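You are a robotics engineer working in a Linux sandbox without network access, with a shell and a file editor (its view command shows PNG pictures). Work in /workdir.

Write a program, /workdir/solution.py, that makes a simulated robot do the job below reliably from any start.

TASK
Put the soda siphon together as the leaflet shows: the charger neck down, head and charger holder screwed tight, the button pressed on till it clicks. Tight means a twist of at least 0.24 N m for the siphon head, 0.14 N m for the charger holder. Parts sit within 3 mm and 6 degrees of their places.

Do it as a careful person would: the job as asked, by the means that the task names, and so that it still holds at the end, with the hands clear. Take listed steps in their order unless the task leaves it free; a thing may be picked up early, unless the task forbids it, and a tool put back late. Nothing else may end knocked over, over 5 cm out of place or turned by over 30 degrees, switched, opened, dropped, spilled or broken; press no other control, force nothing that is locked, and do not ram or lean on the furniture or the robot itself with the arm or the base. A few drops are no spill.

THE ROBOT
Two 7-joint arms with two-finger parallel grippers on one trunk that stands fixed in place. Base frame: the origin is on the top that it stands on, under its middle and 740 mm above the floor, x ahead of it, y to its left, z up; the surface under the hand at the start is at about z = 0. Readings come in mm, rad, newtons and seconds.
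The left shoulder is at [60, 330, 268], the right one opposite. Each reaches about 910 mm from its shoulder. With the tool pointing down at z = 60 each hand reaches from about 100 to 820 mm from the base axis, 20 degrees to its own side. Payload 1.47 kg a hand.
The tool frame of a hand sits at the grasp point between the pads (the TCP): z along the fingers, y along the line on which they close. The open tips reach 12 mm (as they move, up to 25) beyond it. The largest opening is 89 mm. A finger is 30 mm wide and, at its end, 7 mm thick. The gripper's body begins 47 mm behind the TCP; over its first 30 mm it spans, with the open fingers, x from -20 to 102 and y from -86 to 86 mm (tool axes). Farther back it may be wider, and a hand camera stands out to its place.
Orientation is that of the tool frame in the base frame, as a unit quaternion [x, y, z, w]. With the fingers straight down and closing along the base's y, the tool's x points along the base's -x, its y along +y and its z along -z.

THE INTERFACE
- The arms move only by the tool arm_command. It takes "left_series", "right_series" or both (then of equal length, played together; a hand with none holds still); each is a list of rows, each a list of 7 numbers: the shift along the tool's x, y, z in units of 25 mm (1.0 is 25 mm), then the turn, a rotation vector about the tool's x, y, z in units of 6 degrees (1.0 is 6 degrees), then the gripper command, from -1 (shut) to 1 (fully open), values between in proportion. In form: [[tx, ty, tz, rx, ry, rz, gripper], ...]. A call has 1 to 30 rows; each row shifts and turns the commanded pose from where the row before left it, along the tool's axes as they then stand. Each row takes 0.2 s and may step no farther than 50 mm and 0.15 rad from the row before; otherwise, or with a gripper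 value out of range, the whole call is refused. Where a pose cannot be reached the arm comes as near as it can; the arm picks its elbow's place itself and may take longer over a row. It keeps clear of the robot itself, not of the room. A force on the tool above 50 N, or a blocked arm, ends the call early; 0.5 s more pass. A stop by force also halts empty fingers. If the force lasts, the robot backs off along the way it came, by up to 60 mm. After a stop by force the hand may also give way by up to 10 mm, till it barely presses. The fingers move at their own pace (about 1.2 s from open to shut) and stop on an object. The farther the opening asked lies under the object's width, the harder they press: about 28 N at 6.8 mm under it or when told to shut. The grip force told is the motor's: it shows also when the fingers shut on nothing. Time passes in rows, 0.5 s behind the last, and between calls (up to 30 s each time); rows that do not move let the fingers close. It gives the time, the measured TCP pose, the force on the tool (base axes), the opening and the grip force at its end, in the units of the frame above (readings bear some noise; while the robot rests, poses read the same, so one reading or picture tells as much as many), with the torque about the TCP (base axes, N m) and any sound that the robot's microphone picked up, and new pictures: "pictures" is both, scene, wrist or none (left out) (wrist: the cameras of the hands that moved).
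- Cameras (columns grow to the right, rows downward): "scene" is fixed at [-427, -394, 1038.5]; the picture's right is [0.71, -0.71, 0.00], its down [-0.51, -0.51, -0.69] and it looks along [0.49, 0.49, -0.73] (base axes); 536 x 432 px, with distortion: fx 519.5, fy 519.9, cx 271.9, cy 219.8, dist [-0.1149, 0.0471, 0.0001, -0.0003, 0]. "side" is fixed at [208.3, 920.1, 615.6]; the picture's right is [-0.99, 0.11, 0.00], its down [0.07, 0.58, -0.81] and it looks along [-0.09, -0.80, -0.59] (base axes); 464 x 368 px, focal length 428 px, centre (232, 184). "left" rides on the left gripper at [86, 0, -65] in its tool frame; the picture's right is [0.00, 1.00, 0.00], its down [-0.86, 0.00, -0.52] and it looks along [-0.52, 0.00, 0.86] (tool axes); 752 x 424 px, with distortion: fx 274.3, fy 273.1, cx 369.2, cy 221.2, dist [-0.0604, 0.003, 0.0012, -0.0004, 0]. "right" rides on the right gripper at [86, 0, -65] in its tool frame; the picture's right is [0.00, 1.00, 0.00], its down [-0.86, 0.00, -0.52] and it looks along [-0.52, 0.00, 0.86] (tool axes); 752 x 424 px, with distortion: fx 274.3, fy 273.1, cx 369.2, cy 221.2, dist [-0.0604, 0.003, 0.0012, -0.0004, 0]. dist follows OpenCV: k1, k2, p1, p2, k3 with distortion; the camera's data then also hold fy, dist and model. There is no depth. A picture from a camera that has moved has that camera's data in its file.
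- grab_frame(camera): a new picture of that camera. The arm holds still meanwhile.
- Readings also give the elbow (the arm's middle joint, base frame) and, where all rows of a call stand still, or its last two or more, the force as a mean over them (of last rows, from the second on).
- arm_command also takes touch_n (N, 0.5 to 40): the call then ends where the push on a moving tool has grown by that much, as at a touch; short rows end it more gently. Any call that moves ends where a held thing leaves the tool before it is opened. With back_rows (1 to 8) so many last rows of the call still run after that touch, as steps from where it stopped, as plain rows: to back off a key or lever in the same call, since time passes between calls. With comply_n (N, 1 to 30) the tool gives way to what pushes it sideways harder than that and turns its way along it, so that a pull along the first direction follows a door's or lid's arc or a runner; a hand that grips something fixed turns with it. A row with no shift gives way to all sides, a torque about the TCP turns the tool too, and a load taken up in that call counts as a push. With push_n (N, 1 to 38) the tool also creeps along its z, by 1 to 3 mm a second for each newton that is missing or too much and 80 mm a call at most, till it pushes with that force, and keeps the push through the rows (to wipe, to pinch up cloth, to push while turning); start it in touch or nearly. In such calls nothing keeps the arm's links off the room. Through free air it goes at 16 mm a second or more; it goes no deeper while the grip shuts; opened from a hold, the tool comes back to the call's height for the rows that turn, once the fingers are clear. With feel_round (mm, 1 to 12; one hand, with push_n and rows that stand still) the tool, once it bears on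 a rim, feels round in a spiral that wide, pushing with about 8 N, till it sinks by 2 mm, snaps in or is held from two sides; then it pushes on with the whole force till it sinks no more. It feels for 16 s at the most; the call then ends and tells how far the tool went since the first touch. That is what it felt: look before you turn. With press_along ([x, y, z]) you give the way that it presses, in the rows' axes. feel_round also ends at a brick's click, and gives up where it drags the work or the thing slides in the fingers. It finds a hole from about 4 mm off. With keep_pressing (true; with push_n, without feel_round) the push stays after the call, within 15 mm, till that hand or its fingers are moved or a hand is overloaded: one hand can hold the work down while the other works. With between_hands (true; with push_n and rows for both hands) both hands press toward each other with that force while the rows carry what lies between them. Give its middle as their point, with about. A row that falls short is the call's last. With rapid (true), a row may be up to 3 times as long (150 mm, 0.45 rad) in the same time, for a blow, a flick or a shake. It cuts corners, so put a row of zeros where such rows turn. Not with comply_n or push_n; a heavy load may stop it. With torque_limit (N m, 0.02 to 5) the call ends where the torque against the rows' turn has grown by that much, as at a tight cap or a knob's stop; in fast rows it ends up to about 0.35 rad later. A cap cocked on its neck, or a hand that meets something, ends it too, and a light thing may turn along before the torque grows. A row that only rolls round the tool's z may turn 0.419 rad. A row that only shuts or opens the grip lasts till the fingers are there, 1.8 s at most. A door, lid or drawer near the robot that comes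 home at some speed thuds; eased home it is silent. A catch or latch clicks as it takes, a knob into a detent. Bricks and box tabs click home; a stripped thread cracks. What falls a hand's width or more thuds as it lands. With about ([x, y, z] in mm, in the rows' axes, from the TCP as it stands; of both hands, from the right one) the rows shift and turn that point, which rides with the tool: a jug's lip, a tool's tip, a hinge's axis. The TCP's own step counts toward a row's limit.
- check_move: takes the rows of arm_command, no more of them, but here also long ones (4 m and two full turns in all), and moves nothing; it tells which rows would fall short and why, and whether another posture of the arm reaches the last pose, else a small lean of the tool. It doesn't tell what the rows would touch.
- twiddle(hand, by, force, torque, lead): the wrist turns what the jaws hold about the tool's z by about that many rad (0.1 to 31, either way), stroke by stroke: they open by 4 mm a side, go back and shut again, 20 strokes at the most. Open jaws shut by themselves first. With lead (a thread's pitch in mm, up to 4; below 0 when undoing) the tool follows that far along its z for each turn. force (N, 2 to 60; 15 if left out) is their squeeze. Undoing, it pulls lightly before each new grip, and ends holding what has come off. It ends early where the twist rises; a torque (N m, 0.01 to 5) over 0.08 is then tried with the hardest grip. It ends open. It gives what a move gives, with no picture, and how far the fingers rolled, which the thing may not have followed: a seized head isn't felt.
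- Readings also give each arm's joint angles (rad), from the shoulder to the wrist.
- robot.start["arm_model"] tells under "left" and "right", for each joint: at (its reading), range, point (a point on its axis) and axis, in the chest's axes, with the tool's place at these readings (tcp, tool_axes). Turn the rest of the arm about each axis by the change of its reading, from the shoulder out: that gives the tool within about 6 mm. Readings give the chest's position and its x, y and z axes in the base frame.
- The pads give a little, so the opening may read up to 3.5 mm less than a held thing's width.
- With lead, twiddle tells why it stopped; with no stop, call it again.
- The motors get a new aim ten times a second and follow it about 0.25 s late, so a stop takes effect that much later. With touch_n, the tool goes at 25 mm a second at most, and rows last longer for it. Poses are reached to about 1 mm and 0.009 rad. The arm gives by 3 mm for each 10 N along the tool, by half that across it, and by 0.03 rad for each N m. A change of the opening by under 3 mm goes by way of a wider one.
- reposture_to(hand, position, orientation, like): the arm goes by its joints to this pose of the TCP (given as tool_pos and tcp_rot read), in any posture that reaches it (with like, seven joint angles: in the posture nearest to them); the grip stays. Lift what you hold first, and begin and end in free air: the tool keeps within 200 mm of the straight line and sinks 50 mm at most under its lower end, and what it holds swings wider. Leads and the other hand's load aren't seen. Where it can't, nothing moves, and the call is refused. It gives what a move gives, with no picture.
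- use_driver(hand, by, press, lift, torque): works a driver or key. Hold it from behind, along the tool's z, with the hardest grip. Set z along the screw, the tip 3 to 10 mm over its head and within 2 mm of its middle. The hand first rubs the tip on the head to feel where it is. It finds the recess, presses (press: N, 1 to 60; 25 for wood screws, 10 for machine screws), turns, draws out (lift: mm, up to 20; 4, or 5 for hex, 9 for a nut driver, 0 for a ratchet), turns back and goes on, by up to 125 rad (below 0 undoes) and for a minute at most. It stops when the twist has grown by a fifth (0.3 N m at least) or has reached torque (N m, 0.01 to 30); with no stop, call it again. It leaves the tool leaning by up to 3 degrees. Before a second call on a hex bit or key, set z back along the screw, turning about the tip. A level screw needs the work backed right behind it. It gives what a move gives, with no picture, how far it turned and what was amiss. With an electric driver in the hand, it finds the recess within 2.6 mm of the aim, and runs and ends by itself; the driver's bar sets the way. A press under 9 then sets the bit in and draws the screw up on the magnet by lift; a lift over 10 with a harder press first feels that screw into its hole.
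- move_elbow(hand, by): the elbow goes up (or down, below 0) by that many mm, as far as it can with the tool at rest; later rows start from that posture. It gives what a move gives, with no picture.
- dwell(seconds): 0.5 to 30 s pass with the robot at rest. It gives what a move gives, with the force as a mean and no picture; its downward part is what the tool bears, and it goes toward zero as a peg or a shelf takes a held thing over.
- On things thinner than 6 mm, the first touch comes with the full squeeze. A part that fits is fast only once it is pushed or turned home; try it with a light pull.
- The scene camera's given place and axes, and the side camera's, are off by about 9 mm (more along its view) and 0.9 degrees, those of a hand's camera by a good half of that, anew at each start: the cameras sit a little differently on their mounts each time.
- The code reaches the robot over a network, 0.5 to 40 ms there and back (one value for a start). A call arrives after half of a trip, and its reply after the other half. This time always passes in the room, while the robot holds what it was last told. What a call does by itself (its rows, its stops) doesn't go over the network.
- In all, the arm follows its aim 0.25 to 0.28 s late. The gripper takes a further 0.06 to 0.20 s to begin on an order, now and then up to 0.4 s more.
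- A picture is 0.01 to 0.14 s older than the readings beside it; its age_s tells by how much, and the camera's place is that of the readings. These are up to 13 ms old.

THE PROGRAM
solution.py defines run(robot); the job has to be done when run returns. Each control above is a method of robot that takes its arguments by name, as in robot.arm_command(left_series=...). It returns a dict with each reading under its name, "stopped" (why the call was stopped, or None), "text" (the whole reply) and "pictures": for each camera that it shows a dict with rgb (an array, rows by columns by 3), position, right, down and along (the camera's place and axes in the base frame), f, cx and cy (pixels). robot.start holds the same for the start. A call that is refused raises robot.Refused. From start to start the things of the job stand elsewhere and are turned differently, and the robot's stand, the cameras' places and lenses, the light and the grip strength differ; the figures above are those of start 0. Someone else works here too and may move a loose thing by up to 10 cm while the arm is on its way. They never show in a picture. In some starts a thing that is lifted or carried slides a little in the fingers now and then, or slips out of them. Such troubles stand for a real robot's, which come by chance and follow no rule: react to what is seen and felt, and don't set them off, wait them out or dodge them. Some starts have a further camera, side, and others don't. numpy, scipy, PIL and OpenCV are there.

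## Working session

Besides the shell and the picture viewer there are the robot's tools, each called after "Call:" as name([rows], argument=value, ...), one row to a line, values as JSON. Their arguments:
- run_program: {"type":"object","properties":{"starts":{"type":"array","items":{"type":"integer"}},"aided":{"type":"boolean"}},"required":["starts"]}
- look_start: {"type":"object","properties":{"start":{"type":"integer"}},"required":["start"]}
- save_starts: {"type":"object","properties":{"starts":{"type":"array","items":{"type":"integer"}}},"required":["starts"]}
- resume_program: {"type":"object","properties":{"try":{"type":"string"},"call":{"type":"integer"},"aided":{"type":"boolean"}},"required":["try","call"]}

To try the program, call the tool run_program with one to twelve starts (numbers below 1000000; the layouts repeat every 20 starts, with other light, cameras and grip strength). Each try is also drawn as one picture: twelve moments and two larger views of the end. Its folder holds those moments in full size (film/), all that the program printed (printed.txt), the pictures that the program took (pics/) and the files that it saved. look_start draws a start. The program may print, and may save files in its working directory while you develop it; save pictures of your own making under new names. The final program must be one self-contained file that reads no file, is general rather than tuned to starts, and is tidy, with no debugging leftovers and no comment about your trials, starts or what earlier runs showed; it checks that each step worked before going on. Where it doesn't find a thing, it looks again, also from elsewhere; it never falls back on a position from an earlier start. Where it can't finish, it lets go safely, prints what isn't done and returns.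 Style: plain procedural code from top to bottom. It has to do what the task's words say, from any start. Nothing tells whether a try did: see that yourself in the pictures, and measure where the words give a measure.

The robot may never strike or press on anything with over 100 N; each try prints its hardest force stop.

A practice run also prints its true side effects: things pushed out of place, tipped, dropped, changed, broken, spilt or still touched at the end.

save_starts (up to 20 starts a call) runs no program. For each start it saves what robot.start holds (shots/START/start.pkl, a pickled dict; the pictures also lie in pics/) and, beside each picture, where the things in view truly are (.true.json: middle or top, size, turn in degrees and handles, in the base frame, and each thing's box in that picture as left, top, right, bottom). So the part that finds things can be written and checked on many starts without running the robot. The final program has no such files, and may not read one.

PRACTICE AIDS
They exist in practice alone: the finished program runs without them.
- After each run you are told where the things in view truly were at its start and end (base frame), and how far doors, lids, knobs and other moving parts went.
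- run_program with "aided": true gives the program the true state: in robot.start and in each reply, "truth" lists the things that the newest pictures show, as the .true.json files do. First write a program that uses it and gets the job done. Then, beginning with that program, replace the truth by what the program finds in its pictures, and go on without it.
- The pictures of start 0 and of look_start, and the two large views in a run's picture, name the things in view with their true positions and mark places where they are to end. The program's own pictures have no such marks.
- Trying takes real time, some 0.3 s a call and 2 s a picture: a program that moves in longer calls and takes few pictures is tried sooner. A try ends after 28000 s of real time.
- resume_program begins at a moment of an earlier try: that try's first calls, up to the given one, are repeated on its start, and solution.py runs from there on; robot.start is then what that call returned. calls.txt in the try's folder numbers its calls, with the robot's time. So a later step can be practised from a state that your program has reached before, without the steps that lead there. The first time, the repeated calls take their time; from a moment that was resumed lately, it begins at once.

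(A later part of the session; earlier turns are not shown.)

```bash
cd /workdir; cat dev/p7_survey.py dev/p8_plan.py; cat dev/x_drop.py dev/devlog.py
```

```text
# ---------------------------------------------------------------- looking round

def sight_of(view, points):
    """How well a view shows each point, from 0 to 1."""
    way = points - camera_of(view)[0]
    far = np.linalg.norm(way, axis=1)
    seen = project(view, points)[1] & (robot_depth(view, way / far[:, None]) > far)
    return seen * np.minimum((480 / far) ** 2, 1)


def high_postures(hand, count):
    """Postures, by chance, from which the hand looks down on the table from over all things on it."""
    joints = state['dice'].uniform([-2.0, -0.9, 0, 1.2, -0.45, -0.45, -2.8], [2.5, 0.2, 0, 2.5, 0.45, 0.45, 2.8], (30 * count, 7))
    joints[:, 5] += math.pi - joints[:, 3] - joints[:, 1]
    places, rots = tool_poses(hand, joints)
    chosen = np.flatnonzero((places[:, 2] > 340) & (places[:, 2] < 420) & (rots[:, 2, :] @ [-0.52, 0, 0.86] < -0.72))[:3 * count]
    chosen = chosen[clearance(hand, joints[chosen], WIDEST) > 26][:count]
    return [(joints[i], (places[i], rots[i])) for i in chosen]


def survey(count, near=None):
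    """Take so many pictures with the free hands that the table, or its part near a spot, is seen well in several."""
    points = table_cells(35, 20).reshape(-1, 3) + UP * 20
    if near is None:
        points = points[wall_distance(points) > (200 if state['keep above'] else 0)]
    else:
        points = points[np.argsort(np.linalg.norm(points - near, axis=1))[:110]]
    points = points[room_distance(points) > 15]
    free = [hand for hand in HANDS if state['load'][hand] is None]
    for hand in HANDS if near is None else free:
        park(hand)
    options = [(hand, joints, sight_of(planned_view(hand, joints, tool), points))
               for hand in free for joints, tool in high_postures(hand, 120)]
    wanted, chosen = np.ones(len(points)), []
    for _ in range(min(count, len(options))):
        spent = [hand for hand in HANDS if sum(other == hand for other, _ in chosen) >= 0.6 * count + 0.5]
        gains = [(0.2 if hand in spent else 1.0) * (wanted @ sight) for hand, _, sight in options]
        hand, joints, sight = options.pop(int(np.argmax(gains)))
        wanted *= 1 - 0.55 * sight
        chosen.append((hand, joints))
    views = []
    for hand in free:
        for joints in sorted((joints for other, joints in chosen if other == hand), key=lambda joints: joints[0]):
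            if travel(hand, joints):
                views.append(take_view(hand))
        park(hand)
    return views


def take_stock(start_views):
    """Find the table, how the hand cameras sit, and the things. Till then the arms stay over all of them."""
    find_table(start_views)
    state['keep above'] = LEAFLET_SIZE[2] + 10
    views = [view for view in start_views if view['name'] in HANDS]
    for count in (12, 8, 8):
        views += survey(count)
        spots = calibrate(views[-20:])
        if 'leaflet' not in world and (pose := find_leaflet(views, spots)):
            world['leaflet'] = pose
        if 'leaflet' in world:
            find_standing([name for name in (*MARKS, 'riser tube') if name not in world], views)
        if len(world) == len(SHAPES):
            state['keep above'] = 0.0
            return
    raise Stuck('not found: ' + ', '.join(name for name in SHAPES if name not in world))


def search(name):
    """Look for a thing that has gone: round where it was last, then all over the table."""
    spot, views = state['last seen'][name], []
    for count, near, reach, least in ((5, spot, 260, SHOWS), (12, None, 2000, SHOWS), (10, None, 2000, SHOWS - 0.07)):
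        views += survey(count, near)
        find_part(name, views, spot, reach, least)
        if name in world:
            return
    raise Stuck(f'the {name} is nowhere to be seen')


def look_at(hand, name):
    """Take a close picture of a thing and note how it stands. Returns the picture, and the move from how it stood to that."""
    view, before = take_view(hand), world[name]
    pose, match = fit_pose(name, [view], before, doubts_of(name, before, 4.0))
    log_fit('look', name, pose, match)  #DEV
    if match > SHOWS - 0.06 * (tilt_of(before[1]) > 0.2):
        world[name] = pose
    else:
        state['last seen'][name] = world.pop(name)[0]
        find_part(name, [view], before[0], 130, SHOWS + 0.1)
    if name not in world or np.linalg.norm(middle_of(name, world[name]) - middle_of(name, before)) > 8 or match < SHOWS - 0.06:
        raise Trouble(f'the {name} is not where it was')
    return view, compose(pose, invert(before))


def check_rest(name, view):
    """A fallen part that was found from afar may turn out, from close by, to rest in another way."""
    pose = world[name]
    spot = (pose[0] + STREAK[name][3] * pose[1][:, 2]) * [1, 1, 0]
    rivals = fit_fallen(name, [view], spot, math.atan2(pose[1][1, 2], pose[1][0, 2])) + [fit_standing(name, [view], spot, 3.0)]
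    rivals = [rival for rival, match in rivals if match > SHOWS and rival[1][:, 2] @ pose[1][:, 2] < 0.95]
    best = max(rivals, key=lambda rival: evidence_for(name, [view], rival), default=pose)
    log('  rest', name, evidence_for(name, [view], pose), evidence_for(name, [view], best), tilt_of(pose[1]), tilt_of(best[1]))  #DEV
    if evidence_for(name, [view], best) > 1.06 * evidence_for(name, [view], pose) + 1.5:
        world[name] = best
        raise Trouble(f'the {name} does not lie as it seemed to')


def fit_widely(name, views, guess, doubts, wider):
    """Fit a part close to a guess, or so many times farther off if it clearly matches better there."""
    close, far = [fit_pose(name, views, guess, np.array(doubts) * np.reshape(scale, (-1, 1))) for scale in (1.0, wider)]
    return far if far[1] > close[1] + 0.06 else close


def measure_load(view):
    """Find how the held part sits between the fingers: it may have slid along the pads, or swung on them."""
    hand, (name, grip), (place, rot) = view['name'], view['held'], view['tool']
    pose = compose(view['tool'], grip)
    swing = 0.04 * rot[:, 1]
    doubts = [[*(2.0 * rot[:, 0]), 0, 0, 0], [*(2.0 * rot[:, 2]), 0, 0, 0], [*(0.8 * rot[:, 1]), 0, 0, 0],
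              [*np.cross(swing, middle_of(name, pose) - place - 18 * rot[:, 2]), *swing], [0, 0, 0, *(0.05 * pose[1][:, 2])]]
    count = 4 + has_spout(name)
    pose, match = fit_widely(name, [view], pose, doubts[:count], [3.0, 3.0, 1.0, 3.0, 2.0][:count])
    if name == 'button' and name in state['last seen']:
        end_over_end = moved(name, pose, np.concatenate([np.zeros(3), math.pi * rot[:, 1]]))
        pose = end_over_end if evidence_for(name, [view], end_over_end) > evidence_for(name, [view], pose) + 3 else pose
    log_load(name, compose(view['tool'], grip), pose, match, rot)  #DEV
    if match > 0.25:
        state['load'][hand] = name, compose(invert(view['tool']), pose)


# ---------------------------------------------------------------- the parts' measures, and plans for handling them

ORDER = ('level tube', 'riser tube', 'gasket', 'head', 'button', 'charger', 'holder')

# how near to a part's foot the fingers may come, and its width there
GRASP = {'bottle': (124, 35), 'level tube': (32, 32), 'riser tube': (124, 12), 'gasket': (1, 31),
         'head': (50, 26), 'button': (3, 19), 'charger': (30, 18), 'holder': (38, 36)}
PLAY = 19.0   # by so much the fingers open wider than a part

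# in the bottle's frame: where a part's foot comes to rest, its height at the first touch, and how much higher it may be let go
SEAT = {'level tube': ((0, 0, 108), 140, 14), 'riser tube': ((0, 0, 29), 149, 10), 'gasket': ((0, 0, 152), 165, 5),
        'head': ((0, 0, 137.2), 165, 4), 'button': ((41, 0, 174), 183, 2), 'charger': ((0, 0, 174), 198, 6),
        'holder': ((0, 0, 186), 238, 6)}

# height of a screwed part's foot when tight, and of the finger tips over it; the twist that it is given, and the least that will do
THREAD = {'head': (128, 47.5, 0.40, 0.29), 'holder': (174, 38, 0.25, 0.18)}
PITCH = 3.0
SPOUT_ROOM = 1.1             # the angle that the spout keeps from the hand that holds the bottle
LOOKING_ROLLS = (0.0, 1.5)   # the spout may be hidden in one picture from above, but not in two that are rolled like this

YAWS = np.arange(18) * math.pi / 9
GOOD = 20.0        # the rating of a way that needs no better one


def gripping(name, yaw, lean, shy):
    """The tool on an upright part, in the part's frame.

    A leaning hand takes it near the pads' lower corner. A shy one reaches only just past the part's middle."""
    height, width = GRASP[name]
    rot, aside = tool_down(yaw, lean), np.clip(25 * lean, -10, 10)
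    back = min((15 + abs(aside)) * math.cos(lean) - 8, 0.35 * (HEIGHT[name] - height) / max(abs(math.tan(lean)), 0.01))
    tips = UP * (height + (15 - abs(aside)) * abs(math.sin(lean))) - shy * math.copysign(back, lean) * heading(yaw)
    return tips - rot @ [aside, 0, tip_reach(width)], rot


def pad_corners(tips, rot):
    return tips[..., None, :] + np.array([[-15, 0, 0], [15, 0, 0], [-15, 0, -30], [15, 0, -30]]) @ rot.T


def pinch(name, rot, floor):
    """Where a tool with these axes best takes a part, however it lies, with its pads no nearer to the part's foot than floor.

    Both pads are to bear on the part, opposite each other. Returns the tool's pose and the part's width there, or None."""
    pose = world[name]
    middle = middle_of(name, pose)
    skin = (skin_of(name, pose) - middle) @ rot
    corner = skin.min(0) * [1, 0, 1] - [27, 0, 27]
    cells = np.round((skin - corner)[:, ::2] / 1.5).astype(int)
    flanks = np.full((2, *cells.max(0) + 19), -99, np.float32)
    for flank, side in zip(flanks, (-1, 1)):
        np.maximum.at(flank, tuple(cells.T), side * skin[:, 1])
    pads = np.lib.stride_tricks.sliding_window_view(flanks, (21, 21), (1, 2))
    spots = np.argwhere(np.ones(pads.shape[1:3]))
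    tips = corner + [15, 0, 30] + 1.5 * np.insert(spots, 1, 0, axis=1)
    corners = pad_corners(middle + tips @ rot.T, rot)
    allowed = ((corners[..., 2] > 1.5) & ((corners - pose[0]) @ pose[1][:, 2] > floor)).all(1)
    if not allowed.any():
        return None
    pads, tips = pads[:, spots[allowed, 0], spots[allowed, 1]], tips[allowed]
    reaches = pads.max((2, 3))
    inset = np.minimum(10 - np.abs(np.arange(-10, 11)), 3) / 3
    bearing = ((pads > np.maximum(reaches[..., None, None] - 0.6, -90)).all(0) * np.outer(inset, inset)).sum((1, 2))
    best = np.argmax(1.5 * np.minimum(bearing, 20) - 0.2 * np.linalg.norm(tips - [0, 0, 12], axis=1))
    width = float(reaches[:, best].sum())
    if bearing[best] < 3 or width > WIDEST - 12:
        return None
    return (middle + rot @ (tips[best] + [0, (reaches[1, best] - reaches[0, best]) / 2, -tip_reach(width)]), rot), width


def lean_in(grip):
    """The lean that the hand has when the part in it is upright; above 0 the camera is on the lower side."""
    return math.atan2(-grip[1][0, 2], -grip[1][2, 2])


def fit_to_seat(name, grip, width):
    """Whether a part that is held like this can be put on its seat."""
    corners = (pad_corners(UP * tip_reach(width), np.eye(3)) - grip[0]) @ grip[1][:, 2]
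    return abs(grip[1][1, 2]) < 0.1 and -1.65 < lean_in(grip) < 1.35 and corners.min() > GRASP[name][0] - 5


def grips_on(name, lean, manner):
    """Groups of tool poses that take a part firmly or shyly for its seat, or else anyhow; each with the part's width."""
    pose, anyhow = world[name], manner == 'anyhow'
    if tilt_of(pose[1]) < 0.1 and not anyhow:
        return [([compose(pose, gripping(name, yaw, lean, manner == 'shyly')) for yaw in YAWS], GRASP[name][1])]
    if manner == 'shyly':
        return []
    yaws = math.atan2(pose[1][1, 2], pose[1][0, 2]) + np.arange(4) * math.pi / 2 if abs(pose[1][2, 2]) < 0.98 else YAWS
    rots = [rot for rot in (tool_down(yaw, lean) for yaw in yaws) if anyhow or rot[:, 2] @ pose[1][:, 2] < 0.1]
    grips = filter(None, (pinch(name, rot, -999 if anyhow else GRASP[name][0] - 1) for rot in rots))
    return [([tool], width) for tool, width in grips if anyhow or fit_to_seat(name, compose(invert(tool), pose), width)]


def lifts_clear(name, offsets):
    """Whether a part touches nothing when it is taken from its place by way of these offsets."""
    balls = load_balls(name, world[name])
    along = np.vstack([np.linspace(a, b, 5) for a, b in zip(offsets, offsets[1:])])
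    skip = (name, 'bottle' if world[name][0][2] > 20 else 'rack' if name == 'riser tube' else name)
    gaps = (room_distance(balls[:, :3] + along[:, None], skip) - balls[:, 3]).min(1)
    return gaps.min() > min(gaps[-1] - 1, 3)


def grasp_paths(name, tools):
    """Paths from hovering to gripping: from above, or sidelong to a part that stands under something."""
    above = np.outer((130 if name == 'riser tube' and tilt_of(world[name][1]) < 0.1 else 70, 42, 0), UP)
    paths = [[shifted(tool, by) for by in above] for tool in tools] if lifts_clear(name, above) else []
    for tool in tools if abs(tools[0][1][2, 2]) < 0.98 else ():
        back = -unit(tool[1][:, 2] * [1, 1, 0])
        sidelong = [80 * back + 45 * UP, 50 * back + 6 * UP, 4 * UP, 0 * UP]
        if not lifts_clear(name, above) and lifts_clear(name, sidelong):
            paths.append([shifted(tool, by) for by in sidelong])
    return paths


def seat_of(name):
    """Where a part's foot is to rest, and the height from which on it may touch. The bottle's seat is its site on the table."""
    if name == 'bottle':
        return state['site'], 4.0
    return compose(world['bottle'], standing(*SEAT[name][0]))[0], SEAT[name][1]


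def plan_placing(name, hand, grip, waits=(0.0, 0.5, 1.0)):
    """The way of a held part to its seat: by a spot from which the camera sees past it to the seat, then straight down."""
    foot, touch = seat_of(name)
    camera, angle = np.array([86.0, 0.0, -65.0]), 0.3 - 0.2 * lean_in(grip)
    paths = []
    for yaw in YAWS:
        seated = compose(standing(*foot, yaw), invert(grip))
        over, rot = shifted(seated, UP * (touch + 25 - foot[2])), seated[1]
        ray = rot @ [-math.sin(angle), 0.0, math.cos(angle)]
        far = max((over[0] + rot @ camera - UP * touch)[2] / -ray[2], 125.0)
        paths.append([(foot * [1, 1, 0] + UP * touch - far * ray - rot @ camera, rot), over, seated])
    for wait in waits:
        way = best_way(hand, paths, GRASP[name][1] + PLAY, ('bottle',) * (name != 'bottle'),
                       waiting_posture(other_hand(hand), wait), (name, grip))
        if way:
            return way
    return None


def laying(name, grip, width):
    """The hand's lean, and its height, at which a held part best comes to stand or lie on the table; and how far amiss that is."""
    options = []
    for lean in np.arange(-0.95, 0.46, 0.05):
        rot = tool_down(0.0, lean)
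        pose = compose((np.zeros(3), rot), grip)
        height = -skin_of(name, pose)[:, 2].min()
        fall = max(1.5 - height - pad_corners(rot[:, 2] * tip_reach(width), rot)[:, 2].min(), 0)
        tilt = tilt_of(pose[1])
        amiss = 0.2 + abs(tilt - RESTS[name][0][0]) if tilt > 0.3 or name in ('riser tube', 'charger') else 4 * tilt
        options.append((amiss + 0.04 * fall + 0.05 * abs(lean), lean, height + fall))
    return min(options)


def plan_grasp(name, manner='firmly', waits=(0.0, 0.5, 1.0)):
    """The way to take a part, with the hand as upright as may be, such that it can be put on its seat, or else laid down better."""
    best, grips = None, {}
    price = 12 if tilt_of(world[name][1]) < 0.1 else 0
    for wait in waits:
        for leans in ((0.0,), (0.25, -0.25), (0.5, -0.5), (0.8, -0.8), (1.05, -1.05)):
            for lean in leans:
                grips[lean] = grips.get(lean) or grips_on(name, lean, manner)
                for tools, width in grips[lean]:
                    paths = grasp_paths(name, tools)
                    for hand in HANDS:
                        way = best_way(hand, paths, min(width + PLAY, WIDEST), (name,), waiting_posture(other_hand(hand), wait))
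                        if way and (best is None or way['rating'] - price * abs(lean) > best['rating']):
                            rating = min(way['rating'], onward_rating(name, way, width, manner == 'anyhow')) - price * abs(lean)
                            best = best_of([best, rating > -40 and dict(way, rating=rating, part=width)])
            if best and price and best['rating'] > GOOD - price * abs(leans[0]) - 4:
                return best
        if best and best['rating'] > 6:
            break
    return best


def onward_rating(name, way, width, anyhow):
    """How well a part that was taken this way can be brought on. A hand that lies flat at the seat sees and aims less well."""
    grip = compose(invert(way['path'][-1]), world[name])
    if anyhow:
        amiss = laying(name, grip, width)[0]
        end_to_end = abs(grip[1][1, 2]) > 0.5
        return GOOD + 10 - 25 * amiss - 18 * end_to_end if amiss < 0.9 else -99
    pose = world.pop(name)
    onward = plan_placing(name, way['hand'], grip, (0.0,))
    world[name] = pose
    return onward['rating'] + 5 - 12 * max(abs(lean_in(grip)) - 1.05, 0) if onward else -99


def plan_fetching(name):
    """The way to take a part. One that seems out of reach is to be looked for again."""
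    way = plan_grasp(name)
    if way is None or way['rating'] < 4:
        way = best_of([way, plan_grasp(name, 'shyly')]) or plan_grasp(name, 'anyhow')
    if way is None:
        state['last seen'][name] = world.pop(name)[0] * [1, 1, 0]
    return way


def free_sites(count, skip=()):
    """Free spots on the table, those that both arms reach best first, and not too close to each other."""
    spots = table_cells(20, 90).reshape(-1, 3)
    room = np.minimum(room_distance(spots + UP * 30, skip), room_distance(spots + UP * 200, skip) - 20)
    room = np.minimum(room, wall_distance(spots) - 60)
    worth = np.minimum(room, 130) - 0.3 * np.linalg.norm(spots - [260, 0, 0], axis=1) - 1e3 * (room < 55)
    sites = []
    for spot in spots[np.argsort(-worth)[:300]]:
        if all(np.linalg.norm(spot - site) > 60 for site in sites):
            sites.append(spot)
    return sites[:count]


def plan_laying(hand):
    """The way to put the held part down on a free spot, if possible such that it can then be taken for its seat."""
    name, grip = state['load'][hand]
    _, lean, height = laying(name, grip, opening_of(hand))
    ways = []
    for site in free_sites(4):
        for yaw in YAWS[::2]:
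            rot = tool_down(yaw, lean)
            tool = site - middle_of(name, compose((np.zeros(3), rot), grip)) * [1, 1, 0] + UP * height, rot
            path = [shifted(tool, UP * up) for up in (70, 14, 0)]
            ways.append(best_way(hand, [path], min(opening_of(hand) + PLAY, WIDEST), (), waiting_posture(other_hand(hand), 0.0), (name, grip)))
    ways = sorted(filter(None, ways), key=lambda way: -min(way['rating'], GOOD))
    for way in ways[:12] if 'bottle' in world else ():
        place, rot = compose(way['path'][-1], grip)
        lying = resting(name, middle_of(name, (place, rot)), *RESTS[name][0], math.atan2(rot[1, 2], rot[0, 2]))
        world[name] = lying if tilt_of(rot) > 0.3 else standing(*place[:2], 0.0, yaw_of(rot))
        onward = plan_grasp(name, waits=(0.0,))
        del world[name]
        if onward and onward['rating'] > 8:
            return way
    return ways[0] if ways else None


def plan_looking():
    """The way for a free hand to two spots from which its camera looks down on the siphon."""
    top = world['bottle'][0] + UP * max([140] + [place[2] + HEIGHT[name] for name, (place, _) in stack.items()])
    rots = [[tool_down(yaw - roll, lean) for roll in LOOKING_ROLLS] for yaw in YAWS for lean in (0.0, -0.4)]
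    paths = [[(top - rot @ [20, 0, 85], rot) for rot in pair] for pair in rots]
    return best_of(best_way(hand, paths, 60.0, (), waiting_posture(other_hand(hand), 0.0)) for hand in HANDS if not state['load'][hand])


def turning_pose(name, yaw, foot_height):
    """The tool straight on a part that is being screwed on."""
    return world['bottle'][0] + UP * (foot_height + THREAD[name][1] + tip_reach(GRASP[name][1])), tool_down(yaw)


def plan_turning(name, hand):
    """The way to screw a part on from above, in strokes as long as there is room for."""
    best = None
    for stroke in (5.4, 3.6, 1.8):
        paths = [[turning_pose(name, yaw - angle, stack[name][0][2] + 55) for angle in LOOKING_ROLLS]
                 + [turning_pose(name, yaw - angle, THREAD[name][0] + 8) for angle in np.arange(0, stroke + 0.1, 0.9)] for yaw in YAWS]
        way = best_way(hand, paths, GRASP[name][1] + PLAY, ('bottle',), waiting_posture(other_hand(hand), 0.0))
        best = best_of([best, way and dict(way, stroke=stroke, rating=way['rating'] - 2 * (5.4 - stroke))])
        if best and best['rating'] > GOOD - 5:
            break
    return best


def plan_hold(hand, beside, spout=None):
    """The way for a hand to hold the bottle from the side, away from the spout if its direction is given."""
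    paths = []
    for yaw in np.arange(24) * math.pi / 12:
        if spout is None or math.cos(spout - 0.35 - (yaw + math.pi)) < math.cos(SPOUT_ROOM + 0.35):
            paths += [[(world['bottle'][0] + UP * (92 + up) - (8 + back) * heading(yaw), tool_down(yaw, math.pi / 2 - 0.4))
                       for back, up in ((90, 40), (45, 8), (0, 0))]]
    parts = dict(stack)
    stack.clear()
    way = best_way(hand, paths, WIDEST, ('bottle',), beside)
    stack.update(parts)
    return way and dict(way, beside=None)


def plan_screwing(name):
    """The way to screw a part on with that hand which best leaves the other one room to hold the bottle."""
    ways = []
    for hand in HANDS:
        way = plan_turning(name, hand)
        if way:
            hold = plan_hold(other_hand(hand), way['postures'][2])
            ways.append(dict(way, hold=hold, rating=min(way['rating'], hold['rating'] + 5) if hold else way['rating'] - 30))
    return best_of(ways)


def site_rating(site, to_beat):
    """Go through the rest of the job in thought with the bottle at a site; returns the rating of its hardest step."""
    things, parts, rating = dict(world), dict(stack), np.inf
    world['bottle'] = site, world['bottle'][1]
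    for name in ORDER:
        if name in world and tilt_of(world[name][1]) < 0.1:
            way = plan_grasp(name, waits=(0.0,))
            rating = min(rating, way['rating'] if way else 0.0)
            state.setdefault('site log', []).append((name, way and (way['hand'], round(way['rating']))))  #DEV
        world.pop(name, None)
        stack.setdefault(name, standing(*SEAT[name][0]))
        if name in THREAD and name not in state['tight']:
            way = plan_screwing(name)
            rating = min(rating, way['rating'] if way else -50.0)
            state['site log'].append(way and (way['hand'], round(way['rating'])))  #DEV
        if rating <= to_beat:
            break
    stack.clear()
    stack.update(parts)
    world.update(things)
    return rating


def choose_site():
    """Leave the bottle where it is if the job can be done there; otherwise find it a better site."""
    state['site log'] = []  #DEV
    state['site'], rating = None, site_rating(world['bottle'][0], -np.inf) + 6
    for site in free_sites(5, ('bottle',)):
        if rating > GOOD - 4:
            break
        if (better := site_rating(site, rating)) > rating:
            state['site'], rating = site, better
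    log('site', state['site'], rating, state['site log'][:9])  #DEV

_put_on = put_on
def put_on(hand):
    name = state['load'][hand][0]
    if name in state.setdefault('dropped', []):
        return _put_on(hand)
    state['dropped'].append(name)
    dice = np.random.default_rng(int(abs(world['bottle'][0][0]) * 100) + len(state['dropped']))
    spots = table_cells(20, 170).reshape(-1, 3)
    spots = spots[(room_distance(spots + UP * 30) > 90) & (room_distance(spots + UP * 200) > 90) & (np.linalg.norm(spots - [250, 0, 0], axis=1) < 450)]
    for spot in dice.permutation(spots)[:40]:
        h, d = dice.uniform(60, 130), heading(dice.uniform(0, 6.3))
        tip = turn_by([0, dice.choice([0.0, -1.0, 1.0, 0.6]), 0])
        paths = [[shifted(compose((spot + UP * h, turn_by(UP * yaw) @ tip), invert(state['load'][hand][1])), k * d) for k in (-40, 20)] for yaw in YAWS]
        way = best_way(hand, paths, GRASP[name][1] + PLAY, (), None, state['load'][hand])
        if way and way['rating'] > 15 and travel(hand, way['postures'][0]): break
    else:
        return _put_on(hand)
    state['last seen'][name] = load_pose(hand)[0]
    state['load'][hand] = None
    state['width'][hand] = WIDEST
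    play(hand, rows_to(hand, way['path'][1], 15) + still_rows(hand, 12))
    r = state['robot'].grab_frame(camera='scene')
    log('DROPPED', name, spot, 'h %.0f' % h, [(t['centre'], t['tilt']) for t in r['truth'] if t['name'] == LONG[name]])
    raise Trouble('test drop')
_finish = finish
def finish():
    _finish()
    print('\n' * 3000)


import pickle, time
np.set_printoptions(precision=2, suppress=True, linewidth=200)
def log(*a):
    print('[%.0f]' % state['now']['time_s'], *a)
def log_call(hand):
    now = state['now']
    extra = [l for l in now['text'].split('\n') if l and not l.startswith(('time_s', 'left_', 'right_', 'chest', 'left joints', 'right joints', 'stops so far', 'hardest press', 'stopped', 'The force', 'truth'))]
    if now['stopped'] or extra or state.get('verbose'):
        log('  call', hand, np.array(now[hand + '_tool_pos']), 'F', np.array(now[hand + '_ft_force']), 'Tz', now[hand + '_wrist_torque'][2], 'w', now[hand + '_opening'], now[hand + '_gripper_force'], (now['stopped'] or '')[:90], str(extra or '')[:200])
def log_posture(hand, like):
    if np.abs(like - joints_of(hand)).max() > 0.3:
        log('  POSTURE differs', like, joints_of(hand))
def true_off(name, pose):
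    t = state.get('fresh', {}).get(name)
    if t is None: return ''
    return 'off truth %s' % (pose[0] - t[0]) + (' yaw %.0f' % math.degrees((yaw_of(pose[1]) - yaw_of(t[1]) + math.pi) % (2 * math.pi) - math.pi) if name == 'head' else '') + ' true tilt %s' % state['tilts'].get(name)
def log_found(name, match):
    t = state.get('truth', {}).get(name)
    log('found', name, world[name][0], '%.2f' % match, '' if t is None else 'off %s' % (world[name][0] - t[0]))
def log_fit(what, name, pose, match):
    log(' ', what, name, pose[0], '%.2f' % match, true_off(name, pose), 'head ' + true_off('head', compose(pose, stack['head'])) if name == 'bottle' and 'head' in stack else '')
def log_load(name, before, pose, match, rot):
    log('  load', name, 'slid', (pose[0] - before[0]) @ rot, 'swung %.1f' % np.degrees(turn_of(pose[1] @ before[1].T) @ rot[:, 1]), '%.2f' % match, true_off(name, pose), '| before', true_off(name, before))
LONG = {'bottle': 'siphon bottle', 'level tube': 'level tube', 'riser tube': 'riser tube', 'gasket': 'gasket ring', 'head': 'siphon head', 'button': 'push button', 'charger': 'gas charger', 'holder': 'charger holder', 'rack': 'tube holder', 'leaflet': 'soda siphon leaflet'}
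def true_world(truth):
    out = {}
    for t in truth or []:
        for short, long in LONG.items():
            if t['name'] == long:
                yaw = math.radians(t['yaw']); c = np.array(t['centre'], float)
                if short == 'head': c = c - 27.5 * heading(yaw)
                out[short] = standing(c[0], c[1], t['foot_top_z'][0], yaw)
    return out
def dump(cam, name):
    r = state['robot'].grab_frame(camera=cam)
    d = {k: v for k, v in state['now'].items() if k not in ('pictures', 'text', 'truth')}
    d['pic'] = r['pictures'][cam]; d['cam'] = cam; d['truth'] = r.get('truth')
    pickle.dump(d, open(name + '.pkl', 'wb'))
    return d
def show(d, *names):
    for t in d.get('truth') or []:
        if any(n in t['name'] for n in names): log('   truth', t['name'], t['centre'], t['yaw'], t['tilt'], t['foot_top_z'])
def begin0(robot):
    state.update(robot=robot, now=robot.start, width={h: WIDEST for h in HANDS}, load={h: None for h in HANDS}, dice=np.random.default_rng(0), mount={}, trail={h: [] for h in HANDS}, heard=''); state.update({'keep above': 0.0, 'tried': [], 'tight': [], 'misses': 0, 'site': None, 'last seen': {}, 'way back': {h: [] for h in HANDS}})
def keep_view(view, reply={}):
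    state['fresh'] = true_world(reply.get('truth')); state['truth'] = {**state.get('truth', {}), **state['fresh']}
    state['tilts'] = {k: t['tilt'] for k, v in LONG.items() for t in reply.get('truth') or [] if t['name'] == v}
    state['nview'] = state.get('nview', 0) + 1
    if state.get('save', True):
        pickle.dump({k: v for k, v in view.items()} | {'n': state['nview'], 't': state['now']['time_s'], 'mounts': dict(state['mount']), 'world': dict(world), 'stack': dict(stack), 'load': dict(state['load']), 'tag': state.get('tag'), 'truth': dict(state['truth']), 'raw truth': reply.get('truth')}, open('view%03d.pkl' % state['nview'], 'wb'))
```

```bash
cd /workdir; sed -n 104,205p runs/030_start38/printed.txt | cut -c1-230
```

```text
Trouble: test drop.
[701] ^
[824] found head [ 362.56 -218.85   25.3 ] 0.60 off [-32.62 -12.73  46.3 ]
[824] plan_fetching head right rating 32 [ 0.36 -0.09  0.    2.5   0.    0.73 -0.05] tool z [ 0.  0. -1.]
[860]   look head [ 361.96 -220.39   25.3 ] 0.73 off truth [-33.23 -14.27  46.3 ] yaw -0 true tilt 90 
[860]   rest head 115.15863047198465 31.302713444489715 1.5707963267948963 1.5707963267948963
[872]   shut on head 26.5 28.2 [ 0.  -0.5 -0.8]
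[874] plan_placing head right rating 33 [ 0.43  1.28 -0.87  0.78 -0.39  2.49  1.97] tool z [-0.9  -0.44 -0.  ]
[880]   look bottle [ 330.8  -497.57    0.  ] 0.45 off truth [-3.2  -1.57  0.  ] true tilt 0 
[880]   load head slid [2.44 0.46 1.3 ] swung 0.8 0.55 off truth [-1.61 -0.41  0.77] yaw -0 true tilt 1 | before off truth [-0.25 -0.26 -1.68] yaw -0 true tilt 1
[890]   call right [ 347.3 -489.3  202.4] F [ 0.4 -0.2 -4.4] Tz 0.01 w 26.5 28.3 stopped in row 10 (right hand): the force on the tool changed by as much as was asked; the 
[890]   lowered head short 0.7 aside [-0.86  0.52] [ 0.4 -0.2 -4.4] 
[896]   look bottle [ 328.62 -498.5     0.  ] 0.71 off truth [-3.38 -1.5   0.  ] true tilt 0 head off truth [-2.6  -1.58  0.2 ] yaw 1 true tilt 0
[896]   seated head [ 328.54 -498.49  136.95] 0.69 off truth [-2.68 -1.57 -0.05] yaw 1 true tilt 0 
The head is in place.
[896] plan_screwing head right rating 24 [ 0.56 -0.9  -0.81  2.39 -0.61  1.48 -2.4 ] tool z [ 0.  0. -1.]
[913]   above bottle [ 332.04 -497.93    0.  ] 0.66 off truth [ 0.04 -0.93  0.  ] true tilt 0 head off truth [ 0.82 -1.02  0.2 ] yaw 0 true tilt 0
[913]   seated head [ 332.03 -497.9   138.1 ] 0.70 off truth [ 0.8  -0.98  1.1 ] yaw 0 true tilt 0 
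[926]   shut on head 26.4 27.8 [-0.4 -0.4 -0.2]
[930]   call right [ 334.6 -498.7  212.4] F [-0.3  0.2 -0.2] Tz 0.02 w 25.4 27.8 stopped in row 8 (right hand): the torque grew by the amount asked; the commanded pose is  
[930]   turned 1.61 of 5.40 z 212.4 [-0.3  0.2 -0.2] T 0.02
[936]   shut on head 25.7 28.0 [ 0.6 -0.4 -0.1]
[939]   call right [ 336.6 -498.8  213.6] F [ 0.   0.  -0.1] Tz 0.03 w 25.7 27.9 stopped in row 3 (right hand): the torque grew by the amount asked; the commanded pose is  
[939]   turned 0.61 of 5.40 z 213.6 [ 0.   0.  -0.1] T 0.03
[945]   shut on head 26.0 28.3 [ 0.7  0.3 -0.3]
[947]   call right [ 339.1 -499.3  212.4] F [-0.3  0.1  0.3] Tz -0.01 w 25.5 28.1 stopped in row 3 (right hand): the torque grew by the amount asked; the commanded pose is  
[947]   turned 0.56 of 5.40 z 212.4 [-0.3  0.1  0.3] T -0.01
[953]   shut on head 25.4 27.9 [ 0.  -0.3  0.9]
[955]   call right [ 340.6 -501.2  212.6] F [ 0.1 -0.3  0.6] Tz 0.04 w 25.4 27.8 stopped in row 3 (right hand): the torque grew by the amount asked; the commanded pose is  
[955]   turned 0.53 of 5.40 z 212.6 [ 0.1 -0.3  0.6] T 0.04
[961]   shut on head 25.8 28.1 [ 0.1  0.5 -0.3]
[964]   call right [ 342.8 -502.2  212.3] F [-0.4 -0.6  0.3] Tz 0.04 w 25.8 28.2 stopped in row 4 (right hand): the torque grew by the amount asked; the commanded pose is  
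[964]   turned 0.63 of 5.40 z 212.3 [-0.4 -0.6  0.3] T 0.04
[969]   shut on head 25.9 27.7 [ 0.1 -0.4 -0.6]
[973]   call right [ 345.6 -502.4  211.8] F [0.  0.3 0.4] Tz 0.01 w 25.6 28.6 stopped in row 6 (right hand): the torque grew by the amount asked; the commanded pose is  
[973]   turned 1.29 of 5.40 z 211.8 [0.  0.3 0.4] T 0.01
[979]   shut on head 26.1 27.2 [0.6 0.3 0.6]
[981]   call right [ 346.4 -504.   212.8] F [ 0.3 -0.4  0.2] Tz -0.02 w 26.1 27.9 stopped in row 3 (right hand): the torque grew by the amount asked; the commanded pose is  
[981]   turned 0.51 of 5.40 z 212.8 [ 0.3 -0.4  0.2] T -0.02
[987]   shut on head 26.6 27.8 [ 0.  -0.5 -0.5]
[990]   call right [ 348.3 -505.2  210.4] F [-0.4 -0.2  0.1] Tz -0.01 w 25.9 27.7 stopped in row 4 (right hand): the torque grew by the amount asked; the commanded pose is  
[990]   turned 0.67 of 5.40 z 210.4 [-0.4 -0.2  0.1] T -0.01
[1002]   above bottle [ 349.12 -505.78    0.  ] 0.48 off truth [ 0.12 -0.78  0.  ] true tilt 0 head off truth [ 0.52 -1.21 -2.56] yaw -4 true tilt 0
[1002]   seated head [ 348.72 -505.27  137.44] 0.56 off truth [ 0.12 -0.71  0.44] yaw -4 true tilt 0 
[1016]   shut on head 25.7 28.0 [-0.5  0.7  0.3]
[1019]   call right [ 351.9 -505.7  214.7] F [-0.7 -0.3  0.6] Tz -0.02 w 25.6 27.9 stopped in row 4 (right hand): the torque grew by the amount asked; the commanded pose is  
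[1019]   turned 0.63 of 5.40 z 214.7 [-0.7 -0.3  0.6] T -0.02
[1025]   shut on head 26.2 28.6 [-0.3  0.5  0. ]
[1027]   call right [ 354.  -505.5  213.4] F [ 1.  -0.9  1. ] Tz 0.02 w 25.7 27.6 stopped in row 4 (right hand): the torque grew by the amount asked; the commanded pose is  
[1027]   turned 0.63 of 5.40 z 213.4 [ 1.  -0.9  1. ] T 0.02
[1033]   shut on head 26.1 27.8 [-0.8 -0.9  0. ]
[1036]   call right [ 355.4 -506.6  213.2] F [-0.3 -0.2  1.4] Tz -0.01 w 25.7 28.3 stopped in row 4 (right hand): the torque grew by the amount asked; the commanded pose is  
[1036]   turned 0.76 of 5.40 z 213.2 [-0.3 -0.2  1.4] T -0.01
[1042]   shut on head 26.3 27.6 [-0.8  0.  -0.3]
[1044]   call right [ 356.8 -507.4  211.7] F [ 0.1 -1.3  0.4] Tz -0.02 w 26.1 28.6 stopped in row 3 (right hand): the torque grew by the amount asked; the commanded pose is  
[1044]   turned 0.62 of 5.40 z 211.7 [ 0.1 -1.3  0.4] T -0.02
[1050]   shut on head 26.6 27.2 [-0.3 -0.1  0.6]
[1053]   call right [ 359.6 -508.   212. ] F [-0.5 -0.4  0.7] Tz 0.02 w 25.5 27.7 stopped in row 5 (right hand): the torque grew by the amount asked; the commanded pose is  
[1053]   turned 0.89 of 5.40 z 212.0 [-0.5 -0.4  0.7] T 0.02
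[1059]   shut on head 26.0 28.1 [-0.4  0.7  0.2]
[1064]   call right [ 360.7 -508.5  211.2] F [0.9 1.1 0.7] Tz 0.04 w 26.4 27.5 stopped in row 9 (right hand): the torque grew by the amount asked; the commanded pose is  
[1064]   turned 2.06 of 5.40 z 211.2 [0.9 1.1 0.7] T 0.04
[1070]   shut on head 26.5 27.6 [-0.4 -0.3  0.7]
[1073]   call right [ 363.  -509.   210.9] F [-0.3 -0.7  0. ] Tz -0.03 w 26.5 27.9 stopped in row 3 (right hand): the torque grew by the amount asked; the commanded pose is  
[1073]   turned 0.56 of 5.40 z 210.9 [-0.3 -0.7  0. ] T -0.03
[1078]   shut on head 26.6 28.0 [ 0.6 -0.4  0.7]
[1081]   call right [ 364.2 -510.2  211.2] F [0.2 0.7 0. ] Tz -0.01 w 26.6 27.8 stopped in row 3 (right hand): the torque grew by the amount asked; the commanded pose is  
[1081]   turned 0.57 of 5.40 z 211.2 [0.2 0.7 0. ] T -0.01
[1093]   above bottle [ 365.53 -511.42    0.  ] 0.50 off truth [ 0.53 -0.42  0.  ] true tilt 0 head off truth [ 1.45 -1.05 -2.69] yaw -4 true tilt 0
[1093]   seated head [ 365.   -510.84  137.41] 0.57 off truth [ 0.92 -0.46  0.41] yaw -4 true tilt 0 
[1107]   shut on head 26.5 28.0 [-0.1  0.5  0.2]
[1110]   call right [ 367.1 -512.4  212.8] F [-0.6 -0.2  0.6] Tz -0.03 w 26.5 27.6 stopped in row 5 (right hand): the torque grew by the amount asked; the commanded pose is  
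[1110]   turned 0.90 of 5.40 z 212.8 [-0.6 -0.2  0.6] T -0.03
[1116]   shut on head 25.3 27.9 [1.3 0.3 1.1]
[1119]   call right [ 368.5 -513.7  214.2] F [0.5 0.4 1.1] Tz 0.0 w 25.3 27.9 stopped in row 4 (right hand): the torque grew by the amount asked; the commanded pose is  
[1119]   turned 0.64 of 5.40 z 214.2 [0.5 0.4 1.1] T 0.0
[1124]   shut on head 26.0 28.1 [ 0.3 -0.8  0.1]
[1127]   call right [ 370.6 -514.3  213. ] F [0.6 0.2 1.6] Tz -0.02 w 25.6 27.2 stopped in row 3 (right hand): the torque grew by the amount asked; the commanded pose is  
[1127]   turned 0.60 of 5.40 z 213.0 [0.6 0.2 1.6] T -0.02
[1132]   shut on head 25.8 27.8 [ 0.1 -0.5  0.3]
[1135]   call right [ 372.1 -514.9  212.5] F [0.4 0.8 1.2] Tz -0.02 w 25.4 27.9 stopped in row 3 (right hand): the torque grew by the amount asked; the commanded pose is  
[1135]   turned 0.55 of 5.40 z 212.5 [0.4 0.8 1.2] T -0.02
[1140]   shut on head 25.7 27.5 [-0.6 -0.4  0.1]
[1143]   call right [ 375.6 -516.1  213.4] F [-0.6  0.6  1. ] Tz -0.01 w 25.7 27.7 stopped in row 4 (right hand): the torque grew by the amount asked; the commanded pose is  
[1143]   turned 0.80 of 5.40 z 213.4 [-0.6  0.6  1. ] T -0.01
[1149]   shut on head 26.5 28.2 [0.8 0.7 0.4]
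[1151]   call right [ 377.8 -517.8  212.4] F [-0.2  0.5 -0.6] Tz 0.01 w 26.5 27.6 stopped in row 4 (right hand): the torque grew by the amount asked; the commanded pose is  
[1151]   turned 0.62 of 5.40 z 212.4 [-0.2  0.5 -0.6] T 0.01
[1157]   shut on head 26.2 27.7 [ 0.3 -0.3  0.7]
[1160]   call right [ 379.4 -518.1  211.9] F [-0.5  1.1  0. ] Tz 0.01 w 26.2 27.9 stopped in row 3 (right hand): the torque grew by the amount asked; the commanded pose is  
[1160]   turned 0.60 of 5.40 z 211.9 [-0.5  1.1  0. ] T 0.01
[1165]   shut on head 26.2 27.5 [ 0.2 -0.4  0.4]
[1168]   call right [ 381.  -519.5  211.7] F [0.  0.2 0.8] Tz 0.0 w 26.4 27.6 stopped in row 4 (right hand): the torque grew by the amount asked; the commanded pose is  
[1168]   turned 0.81 of 5.40 z 211.7 [0.  0.2 0.8] T 0.0
[1180]   above bottle [ 381.91 -521.      0.  ] 0.53 off truth [ 0.91 -1.    0.  ] true tilt 0 head off truth [ 0.69 -0.89 -2.17] yaw -1 true tilt 0
[1180]   seated head [ 381.63 -520.71  138.  ] 0.66 off truth [ 0.41 -0.6   1.  ] yaw -1 true tilt 0 
Trouble: the head does not screw down.
[1193] ^
[1195] plan_screwing head right rating 1 [ 0.24 -0.45 -0.66  2.27 -0.29  1.25 -2.72] tool z [ 0.  0. -1.]
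[1206]   above bottle [ 381.65 -520.89    0.  ] 0.70 off truth [ 0.65 -0.89  0.  ] true tilt 0 head off truth [ 0.44 -0.79  0.2 ] yaw -1 true tilt 0
[1206]   seated head [ 381.65 -520.83  137.67] 0.72 off truth [ 0.43 -0.72  0.67] yaw -1 true tilt 0 
[1221]   shut on head 26.1 28.0 [ 0.6 -0.1 -0.1]
```

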